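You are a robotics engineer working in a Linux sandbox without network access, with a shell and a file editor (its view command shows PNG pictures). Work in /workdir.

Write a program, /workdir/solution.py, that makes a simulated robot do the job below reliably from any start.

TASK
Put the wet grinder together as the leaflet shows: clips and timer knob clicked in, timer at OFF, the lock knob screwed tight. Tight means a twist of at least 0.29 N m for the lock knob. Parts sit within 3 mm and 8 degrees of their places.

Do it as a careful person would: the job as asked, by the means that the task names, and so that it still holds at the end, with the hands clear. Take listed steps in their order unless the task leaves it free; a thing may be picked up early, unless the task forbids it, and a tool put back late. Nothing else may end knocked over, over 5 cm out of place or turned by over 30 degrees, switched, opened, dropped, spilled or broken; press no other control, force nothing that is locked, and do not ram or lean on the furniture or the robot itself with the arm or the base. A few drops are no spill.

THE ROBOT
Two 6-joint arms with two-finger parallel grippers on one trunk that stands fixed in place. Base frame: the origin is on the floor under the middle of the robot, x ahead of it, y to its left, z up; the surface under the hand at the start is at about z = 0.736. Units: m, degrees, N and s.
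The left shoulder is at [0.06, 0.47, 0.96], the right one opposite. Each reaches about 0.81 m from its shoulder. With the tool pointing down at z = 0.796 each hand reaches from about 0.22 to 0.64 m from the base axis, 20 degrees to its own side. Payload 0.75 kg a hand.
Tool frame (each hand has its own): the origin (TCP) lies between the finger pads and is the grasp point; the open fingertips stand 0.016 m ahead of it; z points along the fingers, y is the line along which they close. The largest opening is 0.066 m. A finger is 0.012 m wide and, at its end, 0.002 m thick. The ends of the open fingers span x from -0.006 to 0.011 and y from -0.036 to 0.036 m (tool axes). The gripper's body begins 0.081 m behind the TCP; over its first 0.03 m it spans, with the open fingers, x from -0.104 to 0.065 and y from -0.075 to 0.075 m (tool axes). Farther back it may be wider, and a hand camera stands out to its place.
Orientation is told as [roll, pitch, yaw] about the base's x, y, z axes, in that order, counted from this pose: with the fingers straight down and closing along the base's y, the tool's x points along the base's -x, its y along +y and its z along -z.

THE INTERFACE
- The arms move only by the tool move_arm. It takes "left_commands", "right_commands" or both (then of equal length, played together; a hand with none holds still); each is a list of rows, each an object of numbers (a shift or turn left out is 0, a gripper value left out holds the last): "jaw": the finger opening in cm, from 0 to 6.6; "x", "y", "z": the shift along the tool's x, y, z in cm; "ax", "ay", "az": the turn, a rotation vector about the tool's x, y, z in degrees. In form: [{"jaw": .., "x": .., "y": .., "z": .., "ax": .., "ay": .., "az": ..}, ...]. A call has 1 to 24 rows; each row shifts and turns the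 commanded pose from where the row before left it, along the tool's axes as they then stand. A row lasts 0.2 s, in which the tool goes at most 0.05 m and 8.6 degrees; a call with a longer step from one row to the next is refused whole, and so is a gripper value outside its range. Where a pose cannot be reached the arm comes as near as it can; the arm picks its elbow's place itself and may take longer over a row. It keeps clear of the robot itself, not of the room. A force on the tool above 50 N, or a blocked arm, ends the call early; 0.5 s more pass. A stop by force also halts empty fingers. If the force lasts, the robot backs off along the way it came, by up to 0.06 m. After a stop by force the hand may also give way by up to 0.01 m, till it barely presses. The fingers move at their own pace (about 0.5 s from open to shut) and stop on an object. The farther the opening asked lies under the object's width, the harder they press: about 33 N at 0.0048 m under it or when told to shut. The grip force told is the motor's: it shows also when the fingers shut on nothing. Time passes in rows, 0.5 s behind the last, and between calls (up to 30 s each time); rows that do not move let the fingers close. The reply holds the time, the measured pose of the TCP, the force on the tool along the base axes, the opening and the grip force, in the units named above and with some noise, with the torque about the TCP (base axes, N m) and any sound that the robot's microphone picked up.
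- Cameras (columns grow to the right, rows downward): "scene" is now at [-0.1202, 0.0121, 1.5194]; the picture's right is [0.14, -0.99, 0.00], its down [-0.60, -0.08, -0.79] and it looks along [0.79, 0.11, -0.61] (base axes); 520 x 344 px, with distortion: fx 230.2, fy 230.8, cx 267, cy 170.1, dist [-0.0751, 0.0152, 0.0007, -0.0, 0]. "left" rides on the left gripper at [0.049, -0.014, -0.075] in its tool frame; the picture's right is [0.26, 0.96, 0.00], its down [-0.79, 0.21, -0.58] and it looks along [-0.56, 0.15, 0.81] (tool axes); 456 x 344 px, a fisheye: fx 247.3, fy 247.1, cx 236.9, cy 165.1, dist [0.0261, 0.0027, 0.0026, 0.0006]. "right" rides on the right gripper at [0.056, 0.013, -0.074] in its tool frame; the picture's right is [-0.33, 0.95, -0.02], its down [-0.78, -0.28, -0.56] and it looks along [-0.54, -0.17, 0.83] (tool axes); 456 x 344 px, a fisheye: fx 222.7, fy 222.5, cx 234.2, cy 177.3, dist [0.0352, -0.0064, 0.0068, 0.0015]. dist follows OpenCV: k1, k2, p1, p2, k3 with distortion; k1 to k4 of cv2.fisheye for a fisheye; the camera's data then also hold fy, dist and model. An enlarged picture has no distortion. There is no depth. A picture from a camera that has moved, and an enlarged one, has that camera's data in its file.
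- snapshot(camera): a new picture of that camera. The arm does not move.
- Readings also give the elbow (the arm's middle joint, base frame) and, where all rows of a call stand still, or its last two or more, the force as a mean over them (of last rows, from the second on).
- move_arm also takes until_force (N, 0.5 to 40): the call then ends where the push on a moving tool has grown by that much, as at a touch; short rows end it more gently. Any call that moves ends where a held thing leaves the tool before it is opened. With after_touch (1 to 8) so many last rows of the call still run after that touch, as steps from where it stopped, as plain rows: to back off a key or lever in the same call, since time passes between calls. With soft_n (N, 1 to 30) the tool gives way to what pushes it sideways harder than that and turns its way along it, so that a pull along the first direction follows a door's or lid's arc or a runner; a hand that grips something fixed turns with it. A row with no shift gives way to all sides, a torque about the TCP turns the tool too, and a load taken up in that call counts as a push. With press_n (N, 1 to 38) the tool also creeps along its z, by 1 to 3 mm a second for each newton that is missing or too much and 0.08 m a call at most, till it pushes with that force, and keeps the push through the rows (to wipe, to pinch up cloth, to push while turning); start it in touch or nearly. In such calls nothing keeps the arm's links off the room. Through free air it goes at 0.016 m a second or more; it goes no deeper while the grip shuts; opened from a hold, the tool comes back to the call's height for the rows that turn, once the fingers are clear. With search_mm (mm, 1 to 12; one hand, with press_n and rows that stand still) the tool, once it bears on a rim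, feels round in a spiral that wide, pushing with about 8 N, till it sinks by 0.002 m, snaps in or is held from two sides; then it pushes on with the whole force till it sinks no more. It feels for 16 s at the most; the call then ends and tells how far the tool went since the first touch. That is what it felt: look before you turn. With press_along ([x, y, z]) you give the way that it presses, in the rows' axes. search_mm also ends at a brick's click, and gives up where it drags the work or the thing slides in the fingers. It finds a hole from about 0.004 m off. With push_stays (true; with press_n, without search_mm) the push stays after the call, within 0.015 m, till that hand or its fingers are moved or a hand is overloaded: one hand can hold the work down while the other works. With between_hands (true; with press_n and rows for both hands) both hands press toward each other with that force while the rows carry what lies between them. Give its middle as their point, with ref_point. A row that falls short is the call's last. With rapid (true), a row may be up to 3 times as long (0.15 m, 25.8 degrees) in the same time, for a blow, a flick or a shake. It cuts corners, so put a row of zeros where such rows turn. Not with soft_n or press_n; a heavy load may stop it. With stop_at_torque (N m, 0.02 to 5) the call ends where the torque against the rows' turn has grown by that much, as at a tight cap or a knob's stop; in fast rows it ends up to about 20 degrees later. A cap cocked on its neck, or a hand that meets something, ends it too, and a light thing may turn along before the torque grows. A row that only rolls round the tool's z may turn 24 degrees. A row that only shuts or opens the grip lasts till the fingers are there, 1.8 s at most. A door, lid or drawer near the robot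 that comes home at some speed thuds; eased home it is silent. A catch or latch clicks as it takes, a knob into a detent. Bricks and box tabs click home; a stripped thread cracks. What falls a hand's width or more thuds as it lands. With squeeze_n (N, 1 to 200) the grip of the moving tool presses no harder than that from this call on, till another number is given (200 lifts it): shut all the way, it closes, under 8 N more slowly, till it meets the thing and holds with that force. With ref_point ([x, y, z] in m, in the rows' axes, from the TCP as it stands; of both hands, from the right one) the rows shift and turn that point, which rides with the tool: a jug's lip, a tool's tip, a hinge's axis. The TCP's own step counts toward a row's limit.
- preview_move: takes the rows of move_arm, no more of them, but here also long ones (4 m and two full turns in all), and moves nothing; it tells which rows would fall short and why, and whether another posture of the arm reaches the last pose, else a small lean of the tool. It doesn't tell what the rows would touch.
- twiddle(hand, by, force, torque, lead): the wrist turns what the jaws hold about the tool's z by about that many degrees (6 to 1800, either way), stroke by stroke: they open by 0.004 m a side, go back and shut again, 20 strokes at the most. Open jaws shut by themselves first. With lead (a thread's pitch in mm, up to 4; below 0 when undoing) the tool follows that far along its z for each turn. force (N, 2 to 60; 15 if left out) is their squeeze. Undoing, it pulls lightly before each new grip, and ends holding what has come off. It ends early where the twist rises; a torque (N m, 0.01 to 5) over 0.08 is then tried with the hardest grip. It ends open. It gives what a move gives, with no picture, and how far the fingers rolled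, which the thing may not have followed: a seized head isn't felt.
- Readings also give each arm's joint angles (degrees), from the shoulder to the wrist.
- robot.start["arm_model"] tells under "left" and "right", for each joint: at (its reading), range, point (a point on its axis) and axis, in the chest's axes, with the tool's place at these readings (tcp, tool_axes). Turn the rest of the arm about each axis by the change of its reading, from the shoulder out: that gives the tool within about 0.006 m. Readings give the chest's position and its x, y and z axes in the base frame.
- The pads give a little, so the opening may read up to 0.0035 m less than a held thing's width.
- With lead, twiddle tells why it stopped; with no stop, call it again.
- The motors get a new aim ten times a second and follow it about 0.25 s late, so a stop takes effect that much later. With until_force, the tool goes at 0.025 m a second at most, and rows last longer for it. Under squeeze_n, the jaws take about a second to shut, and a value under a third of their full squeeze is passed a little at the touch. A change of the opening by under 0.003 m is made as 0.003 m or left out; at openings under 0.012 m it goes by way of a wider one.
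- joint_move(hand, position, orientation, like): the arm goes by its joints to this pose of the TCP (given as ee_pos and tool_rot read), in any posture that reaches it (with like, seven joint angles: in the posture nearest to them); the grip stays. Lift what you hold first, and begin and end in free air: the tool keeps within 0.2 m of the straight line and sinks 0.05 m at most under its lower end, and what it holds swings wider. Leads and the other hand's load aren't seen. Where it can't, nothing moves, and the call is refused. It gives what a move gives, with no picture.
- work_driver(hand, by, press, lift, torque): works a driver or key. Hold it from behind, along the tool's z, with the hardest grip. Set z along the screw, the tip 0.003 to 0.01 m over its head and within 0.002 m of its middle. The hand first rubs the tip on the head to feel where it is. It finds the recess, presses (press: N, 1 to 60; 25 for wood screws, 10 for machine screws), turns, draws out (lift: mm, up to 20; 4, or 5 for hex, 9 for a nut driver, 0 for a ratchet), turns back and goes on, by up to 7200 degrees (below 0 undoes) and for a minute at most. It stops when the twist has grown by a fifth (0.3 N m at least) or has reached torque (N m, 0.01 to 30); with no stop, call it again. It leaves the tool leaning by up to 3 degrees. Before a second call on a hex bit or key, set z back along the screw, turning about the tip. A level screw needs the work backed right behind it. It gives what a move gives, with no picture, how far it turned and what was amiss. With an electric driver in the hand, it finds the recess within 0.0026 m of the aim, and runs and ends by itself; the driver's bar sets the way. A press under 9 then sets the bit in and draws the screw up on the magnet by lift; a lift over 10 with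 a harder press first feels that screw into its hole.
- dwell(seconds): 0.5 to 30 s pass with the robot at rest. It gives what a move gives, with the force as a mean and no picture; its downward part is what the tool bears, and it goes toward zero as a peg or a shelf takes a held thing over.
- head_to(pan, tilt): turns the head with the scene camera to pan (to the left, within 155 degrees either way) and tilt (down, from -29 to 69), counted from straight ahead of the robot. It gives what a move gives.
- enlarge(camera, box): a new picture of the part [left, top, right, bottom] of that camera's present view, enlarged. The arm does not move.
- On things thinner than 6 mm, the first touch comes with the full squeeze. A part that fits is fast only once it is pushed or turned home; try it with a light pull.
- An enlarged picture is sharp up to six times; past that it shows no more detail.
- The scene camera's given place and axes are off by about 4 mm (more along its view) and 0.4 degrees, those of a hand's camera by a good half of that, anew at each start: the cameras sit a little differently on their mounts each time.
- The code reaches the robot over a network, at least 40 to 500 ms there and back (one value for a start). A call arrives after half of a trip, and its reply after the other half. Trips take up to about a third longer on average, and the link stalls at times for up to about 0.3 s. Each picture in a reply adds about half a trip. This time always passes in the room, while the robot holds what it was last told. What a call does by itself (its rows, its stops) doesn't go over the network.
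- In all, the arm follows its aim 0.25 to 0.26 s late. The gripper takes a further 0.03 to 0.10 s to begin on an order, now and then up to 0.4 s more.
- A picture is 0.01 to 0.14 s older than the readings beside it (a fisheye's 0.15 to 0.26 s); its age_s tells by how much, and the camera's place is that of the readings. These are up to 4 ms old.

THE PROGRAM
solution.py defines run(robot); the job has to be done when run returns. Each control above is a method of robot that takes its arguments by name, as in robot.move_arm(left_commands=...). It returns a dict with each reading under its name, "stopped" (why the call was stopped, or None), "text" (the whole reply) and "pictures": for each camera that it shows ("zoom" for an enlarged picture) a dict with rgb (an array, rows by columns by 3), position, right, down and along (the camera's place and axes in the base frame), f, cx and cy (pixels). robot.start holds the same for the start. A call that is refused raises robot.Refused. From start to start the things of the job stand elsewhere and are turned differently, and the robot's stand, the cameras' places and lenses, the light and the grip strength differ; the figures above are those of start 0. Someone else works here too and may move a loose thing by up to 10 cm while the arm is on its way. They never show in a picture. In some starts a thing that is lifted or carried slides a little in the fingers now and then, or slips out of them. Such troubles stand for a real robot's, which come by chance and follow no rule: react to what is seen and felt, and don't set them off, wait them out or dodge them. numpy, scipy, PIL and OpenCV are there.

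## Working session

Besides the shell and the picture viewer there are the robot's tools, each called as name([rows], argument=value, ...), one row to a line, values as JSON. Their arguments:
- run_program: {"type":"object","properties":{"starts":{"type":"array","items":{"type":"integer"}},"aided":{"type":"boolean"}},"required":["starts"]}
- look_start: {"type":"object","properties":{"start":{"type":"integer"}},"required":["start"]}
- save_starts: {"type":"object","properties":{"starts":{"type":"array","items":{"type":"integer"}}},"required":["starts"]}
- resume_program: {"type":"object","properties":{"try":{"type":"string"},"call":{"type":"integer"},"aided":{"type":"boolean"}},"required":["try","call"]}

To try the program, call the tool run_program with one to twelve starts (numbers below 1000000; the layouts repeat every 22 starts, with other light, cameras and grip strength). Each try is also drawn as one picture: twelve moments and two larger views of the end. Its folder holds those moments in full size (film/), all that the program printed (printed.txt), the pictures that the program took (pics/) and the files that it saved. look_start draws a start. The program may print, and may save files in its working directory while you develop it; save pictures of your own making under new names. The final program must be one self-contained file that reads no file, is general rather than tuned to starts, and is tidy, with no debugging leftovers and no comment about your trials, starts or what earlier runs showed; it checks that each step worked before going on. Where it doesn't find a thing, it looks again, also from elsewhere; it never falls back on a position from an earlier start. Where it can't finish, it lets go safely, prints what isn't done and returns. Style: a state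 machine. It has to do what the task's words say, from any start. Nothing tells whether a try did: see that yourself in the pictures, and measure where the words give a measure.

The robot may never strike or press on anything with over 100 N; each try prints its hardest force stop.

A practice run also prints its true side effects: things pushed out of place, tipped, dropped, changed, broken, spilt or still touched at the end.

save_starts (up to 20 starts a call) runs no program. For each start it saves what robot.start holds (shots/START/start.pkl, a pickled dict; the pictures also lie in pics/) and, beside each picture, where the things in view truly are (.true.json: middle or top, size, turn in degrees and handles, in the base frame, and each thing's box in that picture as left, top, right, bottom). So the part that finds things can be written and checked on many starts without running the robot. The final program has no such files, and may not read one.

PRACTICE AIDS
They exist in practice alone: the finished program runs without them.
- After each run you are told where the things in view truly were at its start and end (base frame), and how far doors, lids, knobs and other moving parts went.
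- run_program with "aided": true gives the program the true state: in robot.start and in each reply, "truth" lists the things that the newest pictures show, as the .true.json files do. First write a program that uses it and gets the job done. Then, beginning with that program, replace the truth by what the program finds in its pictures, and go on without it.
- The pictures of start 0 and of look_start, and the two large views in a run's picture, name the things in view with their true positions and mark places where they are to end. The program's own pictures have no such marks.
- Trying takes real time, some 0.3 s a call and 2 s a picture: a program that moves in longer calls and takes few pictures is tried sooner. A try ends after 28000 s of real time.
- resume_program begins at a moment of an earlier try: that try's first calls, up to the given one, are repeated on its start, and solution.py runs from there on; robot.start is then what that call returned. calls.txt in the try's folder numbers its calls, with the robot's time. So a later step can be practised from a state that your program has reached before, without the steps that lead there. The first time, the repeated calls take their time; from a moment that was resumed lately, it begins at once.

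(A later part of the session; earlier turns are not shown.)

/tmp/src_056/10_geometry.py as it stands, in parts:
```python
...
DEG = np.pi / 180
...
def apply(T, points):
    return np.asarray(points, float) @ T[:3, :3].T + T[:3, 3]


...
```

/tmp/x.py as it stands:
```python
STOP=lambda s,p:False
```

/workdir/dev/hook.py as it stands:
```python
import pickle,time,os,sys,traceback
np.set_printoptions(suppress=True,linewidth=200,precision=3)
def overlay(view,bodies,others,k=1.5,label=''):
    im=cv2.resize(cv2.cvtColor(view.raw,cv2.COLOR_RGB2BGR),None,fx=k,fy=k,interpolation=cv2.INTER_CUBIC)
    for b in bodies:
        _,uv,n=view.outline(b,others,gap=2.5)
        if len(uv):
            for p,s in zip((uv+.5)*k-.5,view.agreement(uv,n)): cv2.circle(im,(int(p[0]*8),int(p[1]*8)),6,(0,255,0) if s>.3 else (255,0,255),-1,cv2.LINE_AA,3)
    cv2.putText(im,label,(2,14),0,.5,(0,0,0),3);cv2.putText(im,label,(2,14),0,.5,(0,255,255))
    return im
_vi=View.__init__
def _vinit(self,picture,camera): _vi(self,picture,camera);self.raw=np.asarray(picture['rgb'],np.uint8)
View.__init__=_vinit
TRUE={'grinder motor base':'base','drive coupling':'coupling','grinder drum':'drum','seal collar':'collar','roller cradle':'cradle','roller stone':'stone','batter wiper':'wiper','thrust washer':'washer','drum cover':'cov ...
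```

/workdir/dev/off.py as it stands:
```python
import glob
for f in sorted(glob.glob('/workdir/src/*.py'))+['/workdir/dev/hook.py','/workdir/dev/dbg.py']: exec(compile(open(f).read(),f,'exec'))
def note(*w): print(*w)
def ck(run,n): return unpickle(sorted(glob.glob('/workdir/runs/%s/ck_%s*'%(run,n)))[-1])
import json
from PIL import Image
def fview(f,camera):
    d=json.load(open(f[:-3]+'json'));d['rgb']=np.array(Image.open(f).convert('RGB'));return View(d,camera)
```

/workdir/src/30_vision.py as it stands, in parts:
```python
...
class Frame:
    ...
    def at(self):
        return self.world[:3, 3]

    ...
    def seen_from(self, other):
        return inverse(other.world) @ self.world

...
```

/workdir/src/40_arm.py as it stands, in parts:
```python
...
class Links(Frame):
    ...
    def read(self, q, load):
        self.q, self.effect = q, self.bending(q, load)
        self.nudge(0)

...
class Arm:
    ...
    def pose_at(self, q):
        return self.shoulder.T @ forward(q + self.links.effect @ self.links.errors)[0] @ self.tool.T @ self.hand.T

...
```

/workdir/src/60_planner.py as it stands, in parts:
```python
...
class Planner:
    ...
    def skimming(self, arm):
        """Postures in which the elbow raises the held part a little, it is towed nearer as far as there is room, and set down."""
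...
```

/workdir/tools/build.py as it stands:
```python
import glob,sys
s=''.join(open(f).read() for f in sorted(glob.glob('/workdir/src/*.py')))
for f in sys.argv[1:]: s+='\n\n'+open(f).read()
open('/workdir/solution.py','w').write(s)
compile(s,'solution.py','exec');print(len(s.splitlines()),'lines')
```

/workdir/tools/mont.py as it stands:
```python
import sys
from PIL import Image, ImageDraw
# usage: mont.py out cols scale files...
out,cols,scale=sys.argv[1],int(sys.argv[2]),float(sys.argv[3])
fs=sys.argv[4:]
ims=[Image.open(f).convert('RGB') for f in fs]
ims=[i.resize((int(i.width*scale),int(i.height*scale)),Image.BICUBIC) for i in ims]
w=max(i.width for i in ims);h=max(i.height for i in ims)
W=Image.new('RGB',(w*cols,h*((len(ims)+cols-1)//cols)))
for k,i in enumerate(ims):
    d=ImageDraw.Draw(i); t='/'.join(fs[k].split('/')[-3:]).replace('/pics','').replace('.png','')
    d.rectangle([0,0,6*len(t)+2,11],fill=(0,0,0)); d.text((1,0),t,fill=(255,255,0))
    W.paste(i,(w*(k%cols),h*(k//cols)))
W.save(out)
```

```bash
cd /workdir && sed -n 305,336p src/70_job.py; cat > /tmp/t5.py <<'E'
exec(open('/workdir/dev/off.py').read())
J=ck('057_start18','665')
arm=J.arm
print(arm.side, arm.q/DEG, arm.held.name, arm.held.at, arm.held.mass)
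w=J.planner.skimming(arm)
for q in w: print(q/DEG, apply(arm.pose_at(q), arm.held.seen_from(arm.hand)[:3,3]))
print([(p.name,p.at.round(3)) for p in J.scene.parts if not p.done])
print(J.scene.base.at, [ (b.at, b.shape.half) for b in J.scene.boards])
E
python /tmp/t5.py; grep -n -E "cover" runs/057_start18/log.txt | head -30
```

```text
        for k in range(7):
            step = shift * min(1, reach / np.linalg.norm(shift))
            before, way = arm.tip(arm.hand.world), self.planner.towing(arm, step)
            if len(way) < 4:
                return
            arm.push(way, 12 * unit(step) + extra + max(extra @ unit(step), 0) * UP, gentle=True)
            note("force", arm.force, arm.q / DEG)
            arm.relax()
            after, lost = arm.tip(arm.hand.world), arm.width < plan.width - 5 * MM
            moved, lag = (after - before) * FLAT, (arm.tip(arm.pose_at(way[-1])) - after) * FLAT
            reach, extra = 25 * MM + np.linalg.norm(moved), np.clip(extra + 0.35 * lag / MM, -6, 6)
            base.T = shifted(base.T, moved / (1 + lost))
            self.belief.loosen(base, spread([4, 4, 0] + lost * np.abs(moved) / (3 * MM), (0, 0, 4)))
            self.look(base)
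            note("pulled", arm.side, step / MM, moved / MM, extra, yaw_of(base.world) / DEG)
            shift = self.planner.base_shift(0.008)
            if shift is None or lost or k and np.linalg.norm(moved) < 3 * MM:
                return

    # states: one part after the other

    def choose(self):
        """Decides what the next part of the leaflet needs."""
        self.rounds, self.stage = self.rounds + 1, self.choose
        if not self.todo or self.rounds > 3 * PATIENCE or self.setbacks > PATIENCE:
            return self.finish
        part = self.part
        if not part.found:
            return self.find
        if part.seated() and self.presses < (5 if part.name == "clip" else 3):
            return {"clip": self.click, "timer knob": self.click, "lock knob": self.screw}.get(part.name, self.tick_off)
        if part.name == "sleeve" and abs(self.skew()) > 4 * DEG:
left [-17.835  66.985  41.475  11.478  27.792 -23.139] cover [0.758 0.25  0.764] 0.1
[-17.835  66.985  40.475  11.478  27.792 -23.139] [0.763 0.248 0.771]
[-17.835  66.985  38.975  11.478  27.792 -23.139] [0.769 0.246 0.783]
[-18.552  66.985  38.975  16.476  28.844 -29.938] [0.767 0.246 0.783]
[-19.615  66.985  38.975  23.031  30.875 -39.202] [0.764 0.247 0.783]
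[-20.629  66.985  38.975  28.294  33.264 -47.11 ] [0.761 0.247 0.783]
[-21.46   66.985  38.975  31.923  35.505 -52.968] [0.757 0.248 0.783]
[-22.177  66.985  38.975  34.601  37.621 -57.624] [0.753 0.249 0.783]
[-22.815  66.985  38.975  36.657  39.629 -61.489] [0.75  0.25  0.782]
[-23.391  66.985  38.975  38.28   41.546 -64.796] [0.746 0.251 0.782]
[-23.92   66.985  38.975  39.583  43.383 -67.689] [0.742 0.251 0.782]
[-24.408  66.985  38.975  40.643  45.149 -70.263] [0.738 0.252 0.782]
[-24.863  66.985  38.975  41.512  46.852 -72.588] [0.735 0.253 0.782]
[-25.288  66.985  38.975  42.229  48.499 -74.71 ] [0.731 0.254 0.781]
[-25.688  66.985  38.975  42.822  50.096 -76.666] [0.727 0.255 0.781]
[-26.065  66.985  38.975  43.311  51.647 -78.485] [0.724 0.256 0.781]
[-26.421  66.985  38.975  43.712  53.157 -80.187] [0.72  0.257 0.781]
[-26.759  66.985  38.975  44.039  54.628 -81.791] [0.716 0.258 0.781]
[-27.079  66.985  38.975  44.302  56.064 -83.31 ] [0.712 0.259 0.78 ]
[-27.383  66.985  38.975  44.508  57.468 -84.755] [0.709 0.26  0.78 ]
[-27.672  66.985  38.975  44.666  58.842 -86.136] [0.705 0.261 0.78 ]
[-27.947  66.985  38.975  44.78   60.188 -87.461] [0.701 0.262 0.78 ]
[-28.209  66.985  38.975  44.855  61.507 -88.738] [0.697 0.263 0.78 ]
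[-28.458  66.985  38.975  44.894  62.803 -89.971] [0.694 0.264 0.779]
[-28.694  66.985  38.975  44.902  64.075 -91.165] [0.69  0.265 0.779]
[-28.92   66.985  38.975  44.88   65.326 -92.325] [0.686 0.266 0.779]
[-29.134  66.985  38.975  44.831  66.557 -93.456] [0.682 0.267 0.779]
[-29.337  66.985  38.975  44.758  67.769 -94.559] [0.679 0.269 0.778]
[-29.492  66.985  38.975  44.682  68.726 -95.425] [0.676 0.269 0.778]
[-29.567  66.985  38.975  44.639  69.2   -95.852] [0.674 0.27  0.778]
[-29.567  66.985  39.375  44.639  69.2   -95.852] [0.673 0.271 0.776]
[-29.567  66.985  39.775  44.639  69.2   -95.852] [0.671 0.272 0.774]
[-29.567  66.985  40.175  44.639  69.2   -95.852] [0.67  0.272 0.771]
[('cover', array([0.758, 0.25 , 0.764])), ('timer knob', array([ 0.412, -0.359,  0.762]))]
[ 0.443 -0.015  0.752] [(array([-0.   ,  0.   ,  0.752]), array([0.19 , 0.157, 0.055])), (array([-0.   ,  0.   ,  0.752]), array([0.226, 0.138, 0.055]))]
76:101 203s == recover drum cpu 32 mem 484
78:104 207s == recover drum cpu 32 mem 484
113:165 281s == recover drum cpu 47 mem 484
128:182 305s == recover drum cpu 49 mem 484
136:193 340s == recover drum cpu 51 mem 484
239:288 525s == recover clip cpu 87 mem 484
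449:524 933s == recover washer cpu 151 mem 484
553:653 1222s == choose cover cpu 179 mem 484
554:653 1222s plan cover left 5.0 40.2 False 0.0
555:653 1222s == pick cover cpu 179 mem 484
560:664 1246s == recover cover cpu 180 mem 484
562:665 1246s == carry cover cpu 181 mem 484
564:667 1250s == recover cover cpu 182 mem 484
566:668 1250s == carry cover cpu 183 mem 484
568:670 1254s == recover cover cpu 183 mem 484
570:671 1254s == carry cover cpu 185 mem 484
572:673 1259s == recover cover cpu 185 mem 484
574:674 1259s == put_back cover cpu 186 mem 484
576:676 1263s == recover cover cpu 187 mem 484
578:677 1263s == put_back cover cpu 188 mem 484
580:684 1273s == choose cover cpu 188 mem 484
581:684 1273s plan cover left 4.9 40.2 False 0.0
582:684 1273s == pick cover cpu 188 mem 484
588:692 1288s == recover cover cpu 190 mem 484
590:693 1288s == carry cover cpu 191 mem 484
592:695 1292s == recover cover cpu 192 mem 484
594:696 1292s == carry cover cpu 193 mem 484
596:698 1296s == recover cover cpu 193 mem 484
598:699 1296s == carry cover cpu 195 mem 484
600:701 1301s == recover cover cpu 195 mem 484
```

```bash
cd /workdir && ls runs/057_start18/ | grep -v -E "^(ck_|v[0-9]|w[0-9])"; ls runs/057_start18/v6[4-7]*; cat dev/sim.py
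```

```text
calls.pkl
calls.txt
film
film.png
log.txt
pics
printed.txt
solution.py
start.pkl
runs/057_start18/v642.jpg
runs/057_start18/v647.jpg
runs/057_start18/v653.jpg
runs/057_start18/v658.jpg
runs/057_start18/v665.jpg
runs/057_start18/v668.jpg
runs/057_start18/v671.jpg
runs/057_start18/v674.jpg
runs/057_start18/v677.jpg
# offline plan of the whole job: python dev/sim.py START.. ; parts are teleported
import sys
exec(open('/workdir/dev/off.py').read())
def note(*w): pass
def ready(s):
    run='042' if s<12 else '056' if s<17 else '057'
    J=unpickle(sorted(glob.glob('/workdir/runs/%s_start%d/ck_*pull_base*'%(run,s)))[0]);S=J.scene;J.planner.fouling={}
    for p in S.parts: p.found=p in J.belief.slots;p.mass=p.kind.mass
    S.map_table(fview(sorted(glob.glob('/workdir/runs/%s_start%d/pics/*zoom.png'%(run,s)))[0],S.head.camera)) if setattr(S,'palette',S.head.palette) is None else 0
    sh=J.planner.base_shift(0)
    if sh is not None: S.base.T=shifted(S.base.T,sh)
    return J
def sim(J,until=None):
    S=J.scene;out=[];n=0
    while J.todo and J.part.name!=until:
        p=J.part;t=time.process_time();n+=1
        if n>60: break
        try: st=J.choose()
        except Trouble as e: st=None;out.append('\n  !!%s'%p.name)
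        t=time.process_time()-t
        if st==J.find:
            p.found=True;p.seat=Frame(p.sized(p.kind.seats)[0],S.named(p.kind.on)[0]);out.append('?'+p.name)
        elif st==J.turn_cradle:
            try: pl=J.planner.stroke(S.cradle,J.spin,J.arm);out.append('turn%s%.0f'%(pl.arm.side[0],pl.spin/DEG));a=pl.spin
            except Trouble: out.append('!!turn');a=J.spin
            S.cradle.T=S.cradle.T@pose(R=rot_z(a));continue
        elif st==J.examine and J.setbacks<8:
            J.setbacks+=3;out.append('EXAM%.0f'%J.plan.cost);continue
        elif st:
            J.setbacks=0;pl=J.plan;J.arm=pl.arm
            out.append('%s:%s%.1f/%.0f%s%s'%(p.name[:4],pl.arm.side[0],pl.cost,180-tilt_of(p.world@pl.grip)/DEG,'>' if pl.stopover is not None else '','(%.0fs)'%t if t>4 else ''))
            if pl.stopover is not None: p.parent=S.table;p.T=inverse(S.table.world)@pl.stopover;continue
        p.parent,p.T=p.seat.parent,p.seat.T;J.todo.pop(0);p.done=True;J.rounds=0
    return ' '.join(out)
if __name__=='__main__' and len(sys.argv)>1:
    for s in map(int,sys.argv[1:]):
        J=ready(s);print(s,'D',[round(float(np.linalg.norm((J.scene.base.at-a.root[:3,3])[:2])),3) for a in J.arms],sim(J),flush=True)
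```

```bash
cd /workdir && (nohup python dev/sim.py $(seq 0 21) > /tmp/sim_all.txt 2>&1 &) ; python tools/build.py dev/hook.py dev/dbg.py /tmp/x.py && rm -rf /tmp/src_058 && cp -r src /tmp/src_058
```

```text
2780 lines
```

run_program(starts=[37,40,42])

```text
start 37: the program ran to its end; ended at 480 s after 253 calls; force stops 0; side effects: none; picture: runs/058_start37/film.png
truly, at the start (base frame, m): grinder motor base middle [0.5, 0.139, 0.852], turned -82.0 degrees; drive coupling middle [0.358, -0.034, 0.758], turned 107.0 degrees; grinder drum middle [0.396, 0.438, 0.797], turned -178.0 degrees; seal collar middle [0.495, -0.262, 0.757], turned 113.0 degrees; roller cradle middle [0.637, -0.122, 0.785], turned 154.0 degrees; roller stone middle [0.507, -0.068, 0.78], turned 91.0 degrees; batter wiper middle [0.646, -0.273, 0.774], turned 117.0 degrees; roller stone middle [0.51, -0.175, 0.78], turned 91.0 degrees; batter wiper middle [0.574, -0.242, 0.774], turned -86.0 degrees; thrust washer middle [0.414, -0.161, 0.757], turned -145.0 degrees; drum cover middle [0.743, 0.401, 0.765], turned 38.0 degrees; axle clip middle [0.411, -0.052, 0.757], turned -47.0 degrees; axle clip middle [0.419, -0.101, 0.757], turned -141.0 degrees; lock knob middle [0.381, -0.271, 0.766], turned -123.0 degrees; timer knob middle [0.426, -0.237, 0.765], turned -98.0 degrees; parts board middle [0.51, -0.17, 0.749], turned -89.0 degrees
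truly, at the end (base frame, m): grinder motor base middle [0.367, 0.126, 0.852], turned -83.0 degrees; grinder drum middle [0.388, 0.129, 0.882], turned 135.0 degrees; roller cradle middle [0.389, 0.129, 0.89], turned 97.0 degrees; roller stone middle [0.507, -0.068, 0.781], turned 91.0 degrees; batter wiper middle [0.646, -0.273, 0.774], turned 117.0 degrees; roller stone middle [0.344, -0.106, 0.78], turned 140.0 degrees; batter wiper middle [0.574, -0.242, 0.774], turned -85.0 degrees; pressure sleeve middle [0.538, 0.524, 0.762], turned -159.0 degrees; thrust washer middle [0.414, -0.161, 0.757], turned -145.0 degrees; drum cover middle [0.743, 0.401, 0.765], turned 38.0 degrees; axle clip middle [0.411, -0.052, 0.757], turned -48.0 degrees; axle clip middle [0.419, -0.101, 0.757], turned -146.0 degrees; lock knob middle [0.381, -0.271, 0.766], turned -123.0 degrees; timer knob middle [0.426, -0.237, 0.765], turned -98.0 degrees; parts board middle [0.504, 0.413, 0.747], turned -87.0 degrees
the left arm does not reach that far
the left arm does not reach that far
the left arm does not reach that far
the left arm does not reach that far
the left arm does not reach that far
the left arm does not reach that far
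the left arm does not reach that far
the left arm does not reach that far
the left arm does not reach that far
the left arm does not reach that far
the left arm does not reach that far
Not put on: stone, stone, clip, clip, wiper, wiper, sleeve, washer, lock knob, cover, timer knob
left: ['stone']

start 40: the program ran to its end; ended at 1016 s after 464 calls; force stops 0; side effects: none; picture: runs/058_start40/film.png
truly, at the start (base frame, m): grinder motor base middle [0.554, -0.011, 0.86], turned -105.0 degrees; drive coupling middle [0.382, -0.214, 0.766], turned -161.0 degrees; grinder drum middle [0.476, 0.286, 0.806], turned -35.0 degrees; seal collar middle [0.316, -0.256, 0.755], turned -128.0 degrees; roller cradle middle [0.608, -0.27, 0.792], turned 73.0 degrees; roller stone middle [0.508, -0.219, 0.788], turned 86.0 degrees; batter wiper middle [0.642, -0.418, 0.781], turned -69.0 degrees; roller stone middle [0.501, -0.314, 0.788], turned 86.0 degrees; batter wiper middle [0.497, -0.401, 0.781], turned 47.0 degrees; thrust washer middle [0.37, -0.298, 0.764], turned -117.0 degrees; drum cover middle [0.759, 0.244, 0.773], turned -173.0 degrees; axle clip middle [0.444, -0.214, 0.772], turned 116.0 degrees; axle clip middle [0.446, -0.263, 0.772], turned 25.0 degrees; lock knob middle [0.284, -0.374, 0.764], turned 177.0 degrees; timer knob middle [0.411, -0.361, 0.772], turned 165.0 degrees; parts board middle [0.503, -0.309, 0.757], turned -94.0 degrees
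truly, at the end (base frame, m): grinder motor base middle [0.395, -0.013, 0.86], turned -103.0 degrees; grinder drum middle [0.416, -0.017, 0.89], turned -65.0 degrees; seal collar middle [0.416, -0.018, 0.899], turned 36.0 degrees; roller cradle middle [0.416, -0.017, 0.899], turned -102.0 degrees; roller stone middle [0.406, -0.063, 0.887], turned -102.0 degrees; batter wiper middle [0.478, -0.031, 0.895], turned -102.0 degrees; roller stone middle [0.426, 0.027, 0.887], turned -102.0 degrees; batter wiper middle [0.354, -0.004, 0.895], turned 77.0 degrees; pressure sleeve middle [0.416, -0.018, 0.941], turned 47.0 degrees; thrust washer middle [0.416, -0.018, 0.955], turned -40.0 degrees; drum cover middle [0.417, -0.018, 0.941], turned 162.0 degrees; axle clip middle [0.432, 0.056, 0.906], turned 78.0 degrees; axle clip middle [0.401, -0.09, 0.906], turned 78.0 degrees; lock knob middle [0.416, -0.017, 0.974], turned 77.0 degrees; timer knob middle [0.282, -0.054, 0.848], turned -103.0 degrees; parts board middle [0.503, -0.309, 0.757], turned -94.0 degrees
the timer knob is not where it was
The grinder is put together.
left: []

start 42: the program ran to its end; ended at 413 s after 194 calls; force stops 14, the hardest at 50 N; side effects: none; picture: runs/058_start42/film.png
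truly, at the start (base frame, m): grinder motor base middle [0.566, -0.02, 0.843], turned -78.0 degrees; drive coupling middle [0.417, -0.205, 0.753], turned -47.0 degrees; grinder drum middle [0.388, 0.289, 0.792], turned 112.0 degrees; seal collar middle [0.405, -0.272, 0.752], turned 162.0 degrees; roller cradle middle [0.689, -0.275, 0.778], turned -69.0 degrees; roller stone middle [0.573, -0.208, 0.774], turned 97.0 degrees; batter wiper middle [0.716, -0.414, 0.768], turned -175.0 degrees; roller stone middle [0.578, -0.325, 0.774], turned 92.0 degrees; batter wiper middle [0.612, -0.418, 0.768], turned -153.0 degrees; pressure sleeve middle [0.551, 0.395, 0.758], turned -71.0 degrees; thrust washer middle [0.447, -0.341, 0.752], turned -125.0 degrees; drum cover middle [0.749, 0.274, 0.761], turned -33.0 degrees; axle clip middle [0.501, -0.235, 0.752], turned -176.0 degrees; axle clip middle [0.488, -0.307, 0.759], turned 91.0 degrees; lock knob middle [0.415, -0.433, 0.761], turned -52.0 degrees; timer knob middle [0.508, -0.365, 0.759], turned -103.0 degrees
truly, at the end (base frame, m): grinder motor base middle [0.442, -0.009, 0.843], turned -75.0 degrees; grinder drum middle [0.462, -0.004, 0.872], turned 38.0 degrees; seal collar middle [0.461, -0.004, 0.88], turned -130.0 degrees; roller cradle middle [0.462, -0.004, 0.88], turned -66.0 degrees; roller stone middle [0.573, -0.208, 0.774], turned 97.0 degrees; batter wiper middle [0.716, -0.414, 0.768], turned -175.0 degrees; roller stone middle [0.445, 0.035, 0.868], turned 114.0 degrees; batter wiper middle [0.612, -0.418, 0.768], turned -153.0 degrees; pressure sleeve middle [0.551, 0.395, 0.758], turned -71.0 degrees; thrust washer middle [0.447, -0.341, 0.752], turned -125.0 degrees; drum cover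 middle [0.749, 0.274, 0.761], turned -33.0 degrees; axle clip middle [0.501, -0.235, 0.752], turned -177.0 degrees; axle clip middle [0.488, -0.307, 0.759], turned 91.0 degrees; lock knob middle [0.415, -0.433, 0.761], turned -52.0 degrees; timer knob middle [0.508, -0.365, 0.759], turned -103.0 degrees
 the force on the tool passed its limit at 50 N (the readings are from after the stop); the commanded pose is now the measured one
the right arm was stopped: stopped in row 5 (right hand): the force on the tool passed its limit at 50 N (the readings are from after the stop); the commanded pose is now the measured one
the right arm was stopped: stopped in row 4 (right hand): the force on the tool passed its limit at 50 N (the readings are from after the stop); the commanded pose is now the measured one
the right arm was stopped: stopped in row 4 (right hand): the force on the tool passed its limit at 50 N (the readings are from after the stop); the commanded pose is now the measured one
the right arm was stopped: stopped in row 5 (right hand): the force on the tool passed its limit at 50 N (the readings are from after the stop); the commanded pose is now the measured one
the right arm was stopped: stopped in row 3 (right hand): the force on the tool passed its limit at 50 N (the readings are from after the stop); the commanded pose is now the measured one
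the right arm was stopped: stopped in row 3 (right hand): the force on the tool passed its limit at 50 N (the readings are from after the stop); the commanded pose is now the measured one
the right arm was stopped: stopped in row 3 (right hand): the force on the tool passed its limit at 50 N (the readings are from after the stop); the commanded pose is now the measured one
the right arm was stopped: stopped in row 5 (right hand): the force on the tool passed its limit at 50 N (the readings are from after the stop); the commanded pose is now the measured one
the right arm was stopped: stopped in row 3 (right hand): the force on the tool passed its limit at 50 N (the readings are from after the stop); the commanded pose is now the measured one
the right arm was stopped: stopped in row 3 (right hand): the force on the tool passed its limit at 50 N (the readings are from after the stop); the commanded pose is now the measured one
the right arm was stopped: stopped in row 4 (right hand): the force on the tool passed its limit at 50 N (the readings are from after the stop); the commanded pose is now the measured one
the right arm was stopped: stopped in row 4 (right hand): the force on the tool passed its limit at 50 N (the readings are from after the stop); the commanded pose is now the measured one
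Not put on: stone, stone, clip, clip, wiper, wiper, sleeve, washer, lock knob, cover, timer knob
left: ['stone']
```

```bash
cd /workdir && cat /tmp/sim_all.txt; sed -n '/== choose stone/,$p' runs/058_start37/log.txt | cut -c1-170 | head -70
```

```text
0 D [0.6, 0.625] coup:r1.1/35 drum:l1.4/22 coll:r0.8/25 crad:r0.8/35 turnr-60 ston:r5.8/26(11s) turnl-130 turnr-30 ston:r4.1/18(5s) clip:r10.1/0>(12s) turnr-75 clip:l2.8/58 clip:r10.6/0>(8s) turnl130 clip:l2.9/58 wipe:r0.3/15 turnl-105 wipe:r3.4/20 turnr-90 slee:r1.7/45 wash:r0.9/25 lock:r1.0/30 cove:l2.0/45 time:r0.6/25
1 D [0.599, 0.592] coup:r1.4/35 drum:l1.9/22 coll:r0.4/20 crad:r0.6/30 ston:r2.7/16(8s) turnr105 ston:r1.8/16 clip:r10.2/30>(14s) clip:r2.6/58 clip:r11.5/30>(9s) turnr75 clip:l3.0/58 wipe:r3.4/20 turnr-90 wipe:r0.1/10 turnr90 slee:r1.5/45 wash:r0.5/20 lock:r0.5/20 cove:l0.6/30 time:r7.1/15> time:l2.0/40
2 D [0.6, 0.598] coup:r1.3/35 drum:l2.3/35 coll:r0.4/20 crad:r0.4/25 turnr-30 ston:r2.6/20(7s) turnr120 ston:r3.1/16 clip:r2.4/8 clip:r12.1/30>(18s) clip:r4.1/58 wipe:r1.8/35 wipe:r0.3/15 turnr-90 slee:l35.3/55 wash:r0.5/20 lock:r0.5/20 cove:l0.4/25 time:r0.6/20
3 D [0.57, 0.617] coup:r1.2/35 drum:l0.5/17 coll:r0.7/25 crad:r0.5/25 turnr-30 ston:r3.2/17(8s) turnr30 ston:r3.8/28(4s) clip:r10.0/10>(20s) clip:l3.4/62 turnl-15 clip:r4.9/32 turnr60 wipe:r1.2/30 wipe:r0.1/10 ?sleeve wash:r1.0/25 lock:r0.9/25 cove:l1.0/35 time:r0.4/15
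4 D [0.595, 0.6] coup:r1.4/35 drum:l2.4/20 coll:r0.4/20 crad:r0.5/25 turnr-30 ston:r1.8/16(9s) turnr130 ston:r3.2/20(4s) clip:r9.6/10>(33s) clip:r3.4/58 clip:r11.2/30>(20s) turnr75 clip:l2.3/58 wipe:r0.2/15 turnr-90 wipe:r0.2/10 turnr-85 slee:l3.3/46 wash:r0.6/20 lock:r0.5/20 cove:l0.4/25 time:r0.6/25
5 D [0.566, 0.594] coup:r1.4/35 drum:l0.4/17 coll:r0.4/20 crad:r0.3/20 ston:r2.3/16(7s) ston:r3.4/27 clip:r10.1/10>(41s) clip:r3.9/62 clip:r11.4/20>(18s) turnr105 clip:r3.3/62 wipe:r0.2/15 wipe:r1.4/35 turnr75 slee:l0.1/15 wash:r0.6/20 lock:r0.5/20 cove:l0.1/15 time:r0.5/20
6 D [0.585, 0.601] coup:r1.3/35 drum:l1.5/20 coll:r0.5/20 crad:r0.4/25 ston:r3.0/17(8s) ston:r3.5/25(4s) clip:r20.3/40>(32s) clip:r5.8/62 clip:r11.6/30>(13s) clip:l2.9/62 wipe:r0.9/20 turnr-75 wipe:r0.5/10 turnr75 slee:l0.3/15 wash:r0.7/20 lock:r0.7/20 cove:l0.3/20 time:r0.4/15
7 D [0.599, 0.579] coup:r1.3/35 drum:l1.7/32 coll:r0.3/15 crad:r0.5/25 ston:r1.7/20(6s) ston:r2.3/19 clip:r11.2/10>(21s) clip:r4.7/62 clip:r0.4/4 wipe:r3.1/30 wipe:r0.1/5 slee:r6.1/36 wash:r0.4/15 lock:r0.3/15 cove:l0.4/20 time:r7.4/5> time:l2.4/45
8 D [0.512, 0.654] coup:r1.2/35 drum:l0.3/7 coll:r1.4/35 crad:r1.2/35 turnl-30 ston:r11.0/19(11s) turnl-45 ston:r11.6/28(6s) clip:r14.0/50>(9s) clip:l5.2/58 clip:r12.1/20>(10s) clip:l5.2/58 wipe:r3.1/30 turnl120 wipe:r1.2/20 turnl-45 slee:l1.1/50 wash:r1.4/35 lock:r1.4/35 cove:l0.0/5 time:r0.4/15
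9 D [0.602, 0.573] coup:r1.5/35 drum:l2.4/25 coll:r0.4/15 crad:r0.3/15 ston:r1.8/16(9s) turnr120 ston:r1.3/12(5s) clip:r0.2/4 clip:r1.2/28 wipe:r0.1/5 wipe:r1.0/25 turnr60 slee:r0.7/66 wash:r0.6/15 lock:r0.4/15 cove:l0.4/25 time:r0.5/15
10 D [0.624, 0.521] coup:r1.6/35 drum:l6.6/32 coll:r0.0/5 crad:r0.0/5 ston:r1.5/16(9s) ston:r1.7/8(4s) clip:r9.1/20>(31s) clip:r2.3/70 clip:r9.6/20>(16s) clip:r2.6/66 wipe:r0.1/5 wipe:r0.9/0 slee:l0.6/25 wash:r0.1/0 lock:r0.1/5 cove:l2.5/50 time:r0.4/20
11 D [0.62, 0.615] coup:r1.3/35 drum:l2.4/28 coll:r0.8/25 crad:r0.5/25 turnr-45 ston:r2.7/17(9s) turnr115 turnr60 ston:r2.8/17(4s) clip:r11.0/0>(15s) turnr15 clip:r4.5/58 clip:r13.4/10>(11s) turnl-115 turnr-60 clip:r4.8/58 turnr30 wipe:r0.4/15 turnr-105 wipe:r0.6/10 turnr-75 slee:l0.5/25 wash:r0.9/25 lock:r0.9/25 cove:l0.9/35 time:r0.6/20
12 D [0.602, 0.596] coup:r1.2/35 drum:l3.4/33 coll:r0.6/20 crad:r0.4/20 ston:r2.7/17(8s) ston:r4.5/22(4s) clip:r9.4/20>(22s) clip:l2.9/58 clip:r10.1/0>(13s) clip:r5.0/58 wipe:r0.3/10 turnr-90 wipe:r0.1/10 ?sleeve wash:r0.8/20 lock:r0.5/20 cove:l1.1/38 time:r0.5/20
13 D [0.597, 0.562] coup:r1.3/35 drum:l4.8/20 coll:r0.2/10 crad:r0.3/20 ston:r1.6/20(8s) ston:r3.4/19 clip:r10.2/40>(31s) clip:r1.7/66 clip:r15.3/10>(17s) turnr75 clip:r5.4/58 wipe:r0.2/5 wipe:r1.3/30 turnr-75 slee:l0.3/20 wash:r0.3/10 lock:r0.4/15 cove:l0.6/30 time:r7.3/15> time:l2.1/40
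14 D [0.602, 0.597] coup:r1.3/35 drum:l3.7/33 coll:r0.4/20 crad:r0.6/30 ston:r3.3/20(9s) turnr120 ston:r2.2/20(5s) clip:r11.5/20>(16s) clip:r2.9/58 clip:r1.0/0 turnr-30 wipe:r0.3/10 turnr15 wipe:r2.7/30 turnr75 slee:l0.4/20 wash:r0.5/20 lock:r0.6/20 cove:l0.6/30 time:r7.1/15> time:l2.0/40
15 D [0.495, 0.703] coup:r1.9/45 drum:l0.2/13 coll:r4.1/40 ?cradle ston:r12.8/21>(12s) ston:l7.1/27(11s) ston:r15.5/24>(8s) turnl135 ston:l7.7/27(6s) clip:r8.1/0>(16s) clip:l2.1/58 clip:r6.7/0> clip:l1.3/62 turnl90 wipe:r2.4/30 wipe:r5.5/30> wipe:l0.3/15 ?sleeve wash:r2.0/45 lock:r2.3/45 cove:l1.2/38 time:r0.3/15
16 D [0.598, 0.618] coup:r1.4/35 drum:l2.4/22 coll:r0.7/25 ?cradle turnr-45 ston:r4.3/17(11s) turnr30 ston:r7.3/27(5s) clip:r10.8/10>(19s) turnr30 clip:l3.5/62 turnl120 clip:r3.4/4 turnr60 wipe:r0.7/10 turnl-105 wipe:r3.5/20 ?sleeve wash:r0.6/25 lock:r0.9/25 cove:l0.6/30 time:r0.6/20
17 D [0.583, 0.599] coup:r1.3/35 drum:l1.5/17 coll:r0.6/25 ?cradle ston:r3.2/24(8s) turnr-30 ston:r1.7/16 clip:r9.5/30>(32s) turnr15 clip:l2.1/62 clip:r11.3/0>(21s) clip:r6.3/58 wipe:r0.4/20 turnr-75 wipe:r0.1/10 turnr-90 slee:r1.8/45 wash:r0.8/25 lock:r0.6/20 cove:l0.3/20 time:r0.6/20
18 D [0.6, 0.578] coup:r1.3/35 drum:l3.3/33 EXAM128 coll:r127.9/45> coll:l0.4/20 crad:r0.3/20 ston:r1.7/20(9s) ston:r4.8/19(5s) clip:r0.1/4 clip:r1.4/28 wipe:r1.7/35 wipe:r0.3/10 ?sleeve wash:r0.6/15 lock:r0.5/15 cove:l5.0/41 time:r0.5/20
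19 D [0.641, 0.501] coup:r1.6/35 drum:r7.5/27 coll:r0.0/0 crad:r0.1/10 ston:r1.9/16(10s) turnr45 ston:r1.6/16(5s) clip:r8.5/20>(34s) clip:r2.1/66 clip:r7.7/40>(14s) clip:r1.7/66 wipe:r0.1/5 wipe:r3.0/30 turnr-45 slee:l0.9/30 wash:r0.2/0 lock:r0.0/0 cove:l1.0/35 time:r0.6/15
20 D [0.621, 0.608] coup:r1.3/35 drum:l2.6/35 coll:r0.5/20 crad:r0.6/30 turnr-45 ston:r2.5/16(10s) ston:r4.2/31(5s) clip:r10.8/0>(16s) turnr15 clip:r3.8/58 clip:r2.6/8 wipe:r2.9/30 turnr30 wipe:r0.4/10 slee:l0.5/25 wash:r0.9/20 lock:r0.7/25 cove:l1.6/45 time:r0.3/15
21 D [0.598, 0.54] coup:r1.7/35 drum:l2.6/22 coll:r0.2/5 crad:r0.1/10 ston:r0.7/4(9s) ston:r1.0/9(5s) clip:r9.8/20>(35s) clip:r2.6/66 clip:r9.7/10>(20s) clip:r2.4/74 wipe:r0.3/5 wipe:r0.4/15 slee:l1.4/45 wash:r0.3/5 lock:r0.1/5 cove:l0.4/25 time:r1.0/15
168 291s == choose stone cpu 56 mem 484
168 291s plan stone right 18.3 21.5 True 0.0
168 291s == pick stone cpu 70 mem 484
171 311s   look 8 base:0.87/60 ston:0.73/341 slee:0.04/17 
175 316s at grip [0.274, 0.867, 0.437]
176 318s width 56.1 56.5
177 319s == carry stone cpu 71 mem 484
177 319s == set_aside stone cpu 71 mem 484
179 323s   look 4 base:0.85/141 ston:0.85/339 
184 329s   look 4 base:0.87/152 ston:0.68/343 
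184 329s == choose stone cpu 71 mem 484
184 329s plan stone left 12.6 29.6 False 0.0
184 329s == pick stone cpu 82 mem 484
188 351s   look 8 base:0.96/101 ston:0.90/263 
190 354s at grip [-1.3, 0.3, -0.2]
191 355s width 56.1 56.5
192 356s == carry stone cpu 83 mem 484
192 356s TROUBLE the left arm does not reach that far
192 356s == recover stone cpu 83 mem 484
193 356s   look 3 base:0.58/177 crad:0.47/353 
193 356s   look 3 base:0.58/177 crad:0.47/354 
193 356s   look 3 base:0.58/177 crad:0.47/354 
193 356s == carry stone cpu 85 mem 484
193 356s TROUBLE the left arm does not reach that far
193 356s == recover stone cpu 85 mem 484
194 356s   look 3 base:0.57/177 crad:0.46/353 
194 356s   look 3 base:0.57/177 crad:0.46/353 
194 356s   look 3 base:0.57/177 crad:0.46/353 
194 356s == carry stone cpu 87 mem 503
194 356s TROUBLE the left arm does not reach that far
194 356s == recover stone cpu 87 mem 503
195 356s   look 3 base:0.57/177 crad:0.45/354 
195 356s   look 3 base:0.57/177 crad:0.45/354 
195 356s   look 3 base:0.57/177 crad:0.45/354 
195 356s == carry stone cpu 88 mem 503
195 356s TROUBLE the left arm does not reach that far
195 356s == recover stone cpu 89 mem 503
196 356s   look 3 base:0.57/177 crad:0.45/355 
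196 356s   look 3 base:0.57/177 crad:0.45/355 
196 356s   look 3 base:0.57/177 crad:0.45/355 
196 356s == put_back stone cpu 90 mem 503
196 356s == set_aside stone cpu 90 mem 503
198 367s   look 5 ston:0.82/347 
203 372s   look 9 base:0.93/23 ston:0.88/320 
203 372s == choose stone cpu 91 mem 503
203 372s plan stone left 12.6 28.1 False 0.0
203 372s == pick stone cpu 102 mem 503
205 385s   look 9 base:0.92/16 ston:0.87/287 
208 388s at grip [0.123, 0.22, -0.732]
209 390s width 56.1 56.5
210 391s == carry stone cpu 103 mem 503
210 391s TROUBLE the left arm does not reach that far
210 391s == recover stone cpu 103 mem 503
211 391s   look 3 base:0.57/177 drum:0.40/342 crad:0.11/355 
211 391s   look 3 base:0.57/177 drum:0.40/342 crad:0.11/356 
211 391s   look 3 base:0.57/177 drum:0.40/342 crad:0.11/356 
211 391s == carry stone cpu 104 mem 503
211 391s TROUBLE the left arm does not reach that far
211 391s == recover stone cpu 105 mem 503
212 391s   look 3 base:0.56/177 crad:0.09/355 
212 391s   look 3 base:0.56/177 crad:0.10/355 
212 391s   look 3 base:0.56/177 crad:0.10/355 
212 391s == carry stone cpu 107 mem 503
212 391s TROUBLE the left arm does not reach that far
212 391s == recover stone cpu 107 mem 503
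213 391s   look 3 base:0.57/177 drum:0.40/342 crad:0.09/355 
213 391s   look 3 base:0.57/177 drum:0.40/342 crad:0.09/354 
213 391s   look 3 base:0.57/177 drum:0.40/342 crad:0.09/355 
213 391s == carry stone cpu 109 mem 503
213 391s TROUBLE the left arm does not reach that far
```

```bash
cd /workdir && sed -n '/== choose stone/,$p' runs/058_start42/log.txt | cut -c1-190 | head -70
```

```text
128 278s == choose stone cpu 34 mem 485
128 278s plan stone right 4.9 26.0 False 0.0
128 278s == pick stone cpu 43 mem 485
131 295s   look 7 ston:0.59/358 
131 295s   look 7 ston:0.58/358 
133 300s at grip [0.488, -0.382, 0.572]
134 302s width 53.6 54.2
135 303s == carry stone cpu 44 mem 485
137 313s TROUBLE the right arm was stopped: stopped in row 10 (right hand): the force on the tool passed its limit at 50 N (the readings are from after the stop); the commanded pose is now t
137 313s == recover stone cpu 44 mem 485
138 313s   look 3 base:0.90/145 crad:0.53/337 
138 313s == carry stone cpu 45 mem 485
140 317s == align stone cpu 45 mem 485
141 317s   look 9 base:0.90/159 crad:0.58/339 ston:0.57/325 
141 317s align [-0.6, 1.2, -40.2, -0.0, 0.0, 0.1] [-0.05, -0.031, -0.505, -0.065, 0.497, 0.045]
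143 321s   look 4 base:0.66/25 crad:0.67/782 ston:0.67/326 
143 321s align [1.4, -0.5, 30.3, 4.3, 5.2, 0.4] [-1.2, -0.1, -0.5, 0.5, -7.8, -0.7]
145 326s   look 4 base:0.70/37 crad:0.49/732 ston:0.58/326 
145 326s align [2.0, 1.0, 27.6, 1.8, 1.6, -0.4] [-1.3, -0.2, -0.7, 0.6, -11.3, -1.2]
147 330s   look 4 base:0.63/38 crad:0.50/744 ston:0.59/326 
147 330s align [1.8, 1.5, 27.8, 0.5, -0.4, 0.0] [-1.3, -0.3, -0.5, 0.5, -11.3, -1.2]
150 339s TROUBLE the right arm was stopped: stopped in row 5 (right hand): the force on the tool passed its limit at 50 N (the readings are from after the stop); the commanded pose is now th
150 339s == recover stone cpu 48 mem 485
151 339s   look 3 base:0.82/187 crad:0.29/194 
151 339s == align stone cpu 49 mem 485
152 339s   look 4 base:0.45/62 crad:0.64/800 ston:0.63/324 
152 339s align [-1.1, 3.8, 24.2, -1.6, -5.7, 1.3] [-0.7, -0.3, 0.1, 0.5, -2.9, -0.6]
154 344s TROUBLE the right arm was stopped: stopped in row 5 (right hand): the force on the tool passed its limit at 50 N (the readings are from after the stop); the commanded pose is now th
154 344s == recover stone cpu 49 mem 485
155 344s   look 3 base:0.80/184 crad:0.45/184 
155 344s == align stone cpu 50 mem 485
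156 344s   look 4 base:0.54/46 crad:0.56/803 ston:0.61/325 
156 344s align [-1.0, 2.1, 21.5, -2.3, -5.8, 1.0] [-0.5, -0.3, 0.2, 0.4, -2.2, -0.6]
158 350s TROUBLE the right arm was stopped: stopped in row 4 (right hand): the force on the tool passed its limit at 50 N (the readings are from after the stop); the commanded pose is now th
158 350s == recover stone cpu 51 mem 485
159 350s   look 3 base:0.84/180 crad:0.32/188 
159 350s == put_back stone cpu 51 mem 485
159 350s == set_aside stone cpu 52 mem 485
161 355s TROUBLE the right arm was stopped: stopped in row 4 (right hand): the force on the tool passed its limit at 50 N (the readings are from after the stop); the commanded pose is now th
161 355s == recover stone cpu 52 mem 485
162 355s   look 3 base:0.84/180 crad:0.38/184 
162 355s == put_back stone cpu 53 mem 485
162 355s == set_aside stone cpu 53 mem 485
164 360s TROUBLE the right arm was stopped: stopped in row 5 (right hand): the force on the tool passed its limit at 50 N (the readings are from after the stop); the commanded pose is now th
164 360s == recover stone cpu 54 mem 485
165 360s   look 3 base:0.84/182 crad:0.44/179 
165 360s == put_back stone cpu 55 mem 485
165 360s == set_aside stone cpu 55 mem 485
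167 365s TROUBLE the right arm was stopped: stopped in row 3 (right hand): the force on the tool passed its limit at 50 N (the readings are from after the stop); the commanded pose is now th
167 365s == recover stone cpu 56 mem 485
168 365s   look 3 base:0.82/163 crad:0.48/175 
168 365s == put_back stone cpu 57 mem 485
168 365s == set_aside stone cpu 57 mem 485
170 370s TROUBLE the right arm was stopped: stopped in row 3 (right hand): the force on the tool passed its limit at 50 N (the readings are from after the stop); the commanded pose is now th
170 370s == recover stone cpu 58 mem 485
171 370s   look 3 base:0.80/160 crad:0.48/173 
171 370s == put_back stone cpu 58 mem 485
171 370s == set_aside stone cpu 58 mem 485
173 375s TROUBLE the right arm was stopped: stopped in row 3 (right hand): the force on the tool passed its limit at 50 N (the readings are from after the stop); the commanded pose is now th
173 375s == recover stone cpu 59 mem 485
174 375s   look 3 base:0.80/165 crad:0.46/168 
174 375s == put_back stone cpu 60 mem 485
174 375s == set_aside stone cpu 60 mem 485
176 381s TROUBLE the right arm was stopped: stopped in row 5 (right hand): the force on the tool passed its limit at 50 N (the readings are from after the stop); the commanded pose is now th
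176 381s == recover stone cpu 61 mem 485
177 381s   look 3 base:0.81/161 crad:0.46/172 
177 381s == put_back stone cpu 62 mem 485
177 381s == set_aside stone cpu 62 mem 485
179 386s TROUBLE the right arm was stopped: stopped in row 3 (right hand): the force on the tool passed its limit at 50 N (the readings are from after the stop); the commanded pose is now th
179 386s == recover stone cpu 63 mem 485
```

```bash
cd /workdir && cat tools/f.py; cat tools/rows.py; python tools/f.py 058_start42 130 162; python tools/mont.py /tmp/m.png 3 0.8 runs/058_start42/v{138,141,143,145,147,152}.jpg
```

```text
import pickle,sys,glob
d=sorted(glob.glob('/workdir/runs/'+sys.argv[1]+'*'))[-1];a,b=int(sys.argv[2]),int(sys.argv[3])
for n,k,kw,r in pickle.load(open(d+'/calls.pkl','rb')):
    if a<=n<=b and k not in('snapshot','enlarge'):
        s=kw.get('hand') or ('left' if 'left_commands' in kw else 'right')
        print(n,k[:5],s[0],len(kw.get(s+'_commands',[])),r[s+'_ee_pos'],'F',r[s+'_contact_force'],'M',r[s+'_moment'],'q',[round(x) for i,x in enumerate(r[s+'_joint angles']) if i!=2],r[s+'_gripper_width'],(r['stopped'] or '')[11:70])
# aim joint angles per row of a call: rows.py RUN CALL
import sys
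exec(open('/workdir/dev/off.py').read())
L=pickle.load(open('/workdir/runs/%s/calls.pkl'%sys.argv[1],'rb'));aim={};prev=None
for n,k,kw,r in L:
    if k=='joint_move': aim[kw['hand']]=pose(kw['position'],Rotation.from_euler('xyz',kw['orientation'],degrees=True).as_matrix()@FINGERS_DOWN)
    if k=='move_arm':
        s='left' if 'left_commands' in kw else 'right';sg=1 if s=='left' else -1;root=pose((.06,sg*.47,.96));show=str(n) in sys.argv[2:]
        Q=lambda r:np.array(r[s+'_joint angles'])[[0,1,3,4,5,6]]*[-sg,1,1,-sg,1,-sg]
        if show: print(n,'from',Q(prev),prev[s+'_ee_pos'],prev[s+'_contact_force'])
        m=re.search(r'row (\d+)',r['stopped'] or '')
        for i,w in enumerate(kw[s+'_commands']):
            if s not in aim: break
            aim[s]=aim[s]@pose([w.get(c,0)/100 for c in 'xyz'],rotation(np.radians([w.get('a'+c,0) for c in 'xyz'])))
            if show and (not m or i<=int(m[1])): print('  ',i+1,np.degrees(backward(inverse(root)@aim[s])).round(1),aim[s][:3,3].round(3))
        if show: print(' to',Q(r),r[s+'_ee_pos'],r[s+'_contact_force'],(r['stopped'] or '')[11:60])
    if 'left_ee_pos' in r: prev=r
130 move_ r 1 [0.5777, -0.3346, 0.8294] F [3.9, -0.7, 5.8] M [0.0, 0.44, 0.25] q [7, 34, 89, 31, 41, 73] 0.066 
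132 move_ r 2 [0.577, -0.3357, 0.8203] F [3.7, -0.2, 6.3] M [0.04, 0.38, 0.24] q [7, 35, 90, 31, 40, 73] 0.066 
133 move_ r 4 [0.5772, -0.3357, 0.7853] F [4.4, -0.6, 6.2] M [0.03, 0.4, 0.22] q [7, 39, 90, 34, 36, 69] 0.066 
134 move_ r 1 [0.5772, -0.3357, 0.7848] F [5.1, -0.6, 7.3] M [0.05, 0.42, 0.21] q [7, 40, 90, 34, 36, 69] 0.0536 
135 move_ r 4 [0.5772, -0.3356, 0.8176] F [-21.1, -3.0, -1.9] M [0.03, -0.41, -0.17] q [8, 40, 80, 24, 52, 83] 0.0536 
136 move_ r 24 [0.447, -0.0172, 1.0631] F [-3.1, -3.5, -14.1] M [-0.03, 0.08, 0.08] q [46, 39, 33, 12, 86, 120] 0.0536 
137 move_ r 10 [0.451, 0.0294, 0.9495] F [0.2, 1.0, -1.7] M [0.17, -0.2, -0.07] q [48, 47, 41, 12, 71, 120] 0.0536 row 10 (right hand): the force on the tool passed its limit
139 joint r 0 [0.4506, 0.029, 0.9499] F [2.6, 2.1, -4.2] M [-0.28, 0.26, 0.04] q [48, 47, 41, 12, 71, 120] 0.0536 
140 move_ r 4 [0.4516, 0.0302, 0.9558] F [28.4, 31.4, -2.7] M [-0.45, 0.23, 0.1] q [48, 47, 40, 12, 71, 121] 0.0536 
142 move_ r 6 [0.4506, 0.0312, 0.8846] F [17.5, 18.4, 13.2] M [-0.9, 0.01, 0.1] q [49, 51, 46, 12, 64, 119] 0.0536 
144 move_ r 14 [0.4507, 0.0302, 0.8868] F [-8.0, -8.1, 2.3] M [-0.12, -0.27, -0.06] q [46, 53, 42, 20, 69, 116] 0.0534 
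146 move_ r 8 [0.4508, 0.0298, 0.8871] F [28.9, 30.8, 0.5] M [-0.5, 0.2, 0.24] q [46, 55, 37, 21, 73, 117] 0.0534 
148 move_ r 8 [0.4509, 0.0293, 0.8865] F [20.1, 21.2, 13.2] M [-0.79, -0.11, 0.14] q [46, 58, 32, 21, 77, 118] 0.0534 
149 move_ r 10 [0.4514, 0.0281, 0.8856] F [-17.8, -19.4, -0.9] M [-0.06, -0.42, -0.1] q [46, 60, 29, 20, 80, 120] 0.0534 
150 move_ r 7 [0.4509, 0.028, 0.8917] F [1.5, 2.8, -1.4] M [0.0, 0.17, 0.12] q [46, 59, 28, 20, 80, 119] 0.0534 row 5 (right hand): the force on the tool passed its limit 
153 joint r 0 [0.4507, 0.0281, 0.8959] F [-19.6, -19.2, -10.7] M [0.31, -0.23, -0.11] q [46, 59, 28, 20, 81, 119] 0.0534 
154 move_ r 12 [0.4505, 0.0278, 0.8947] F [5.3, 5.8, -1.6] M [-0.05, 0.23, 0.15] q [46, 59, 28, 20, 81, 119] 0.0534 row 5 (right hand): the force on the tool passed its limit 
157 joint r 0 [0.4504, 0.0279, 0.8985] F [-17.2, -18.0, -11.4] M [0.28, -0.25, -0.08] q [46, 59, 27, 20, 81, 119] 0.0534 
158 move_ r 13 [0.4503, 0.0276, 0.8996] F [-9.2, -8.1, -5.5] M [0.02, 0.1, 0.12] q [46, 59, 27, 20, 82, 118] 0.0534 row 4 (right hand): the force on the tool passed its limit 
160 joint r 0 [0.4501, 0.0276, 0.9] F [-16.1, -14.3, -13.7] M [0.32, -0.33, -0.08] q [46, 59, 27, 20, 82, 118] 0.0534 
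161 move_ r 24 [0.4499, 0.0275, 0.8985] F [-1.1, -1.2, -2.3] M [-0.13, 0.24, 0.21] q [46, 59, 27, 20, 82, 118] 0.0534 row 4 (right hand): the force on the tool passed its limit 
```

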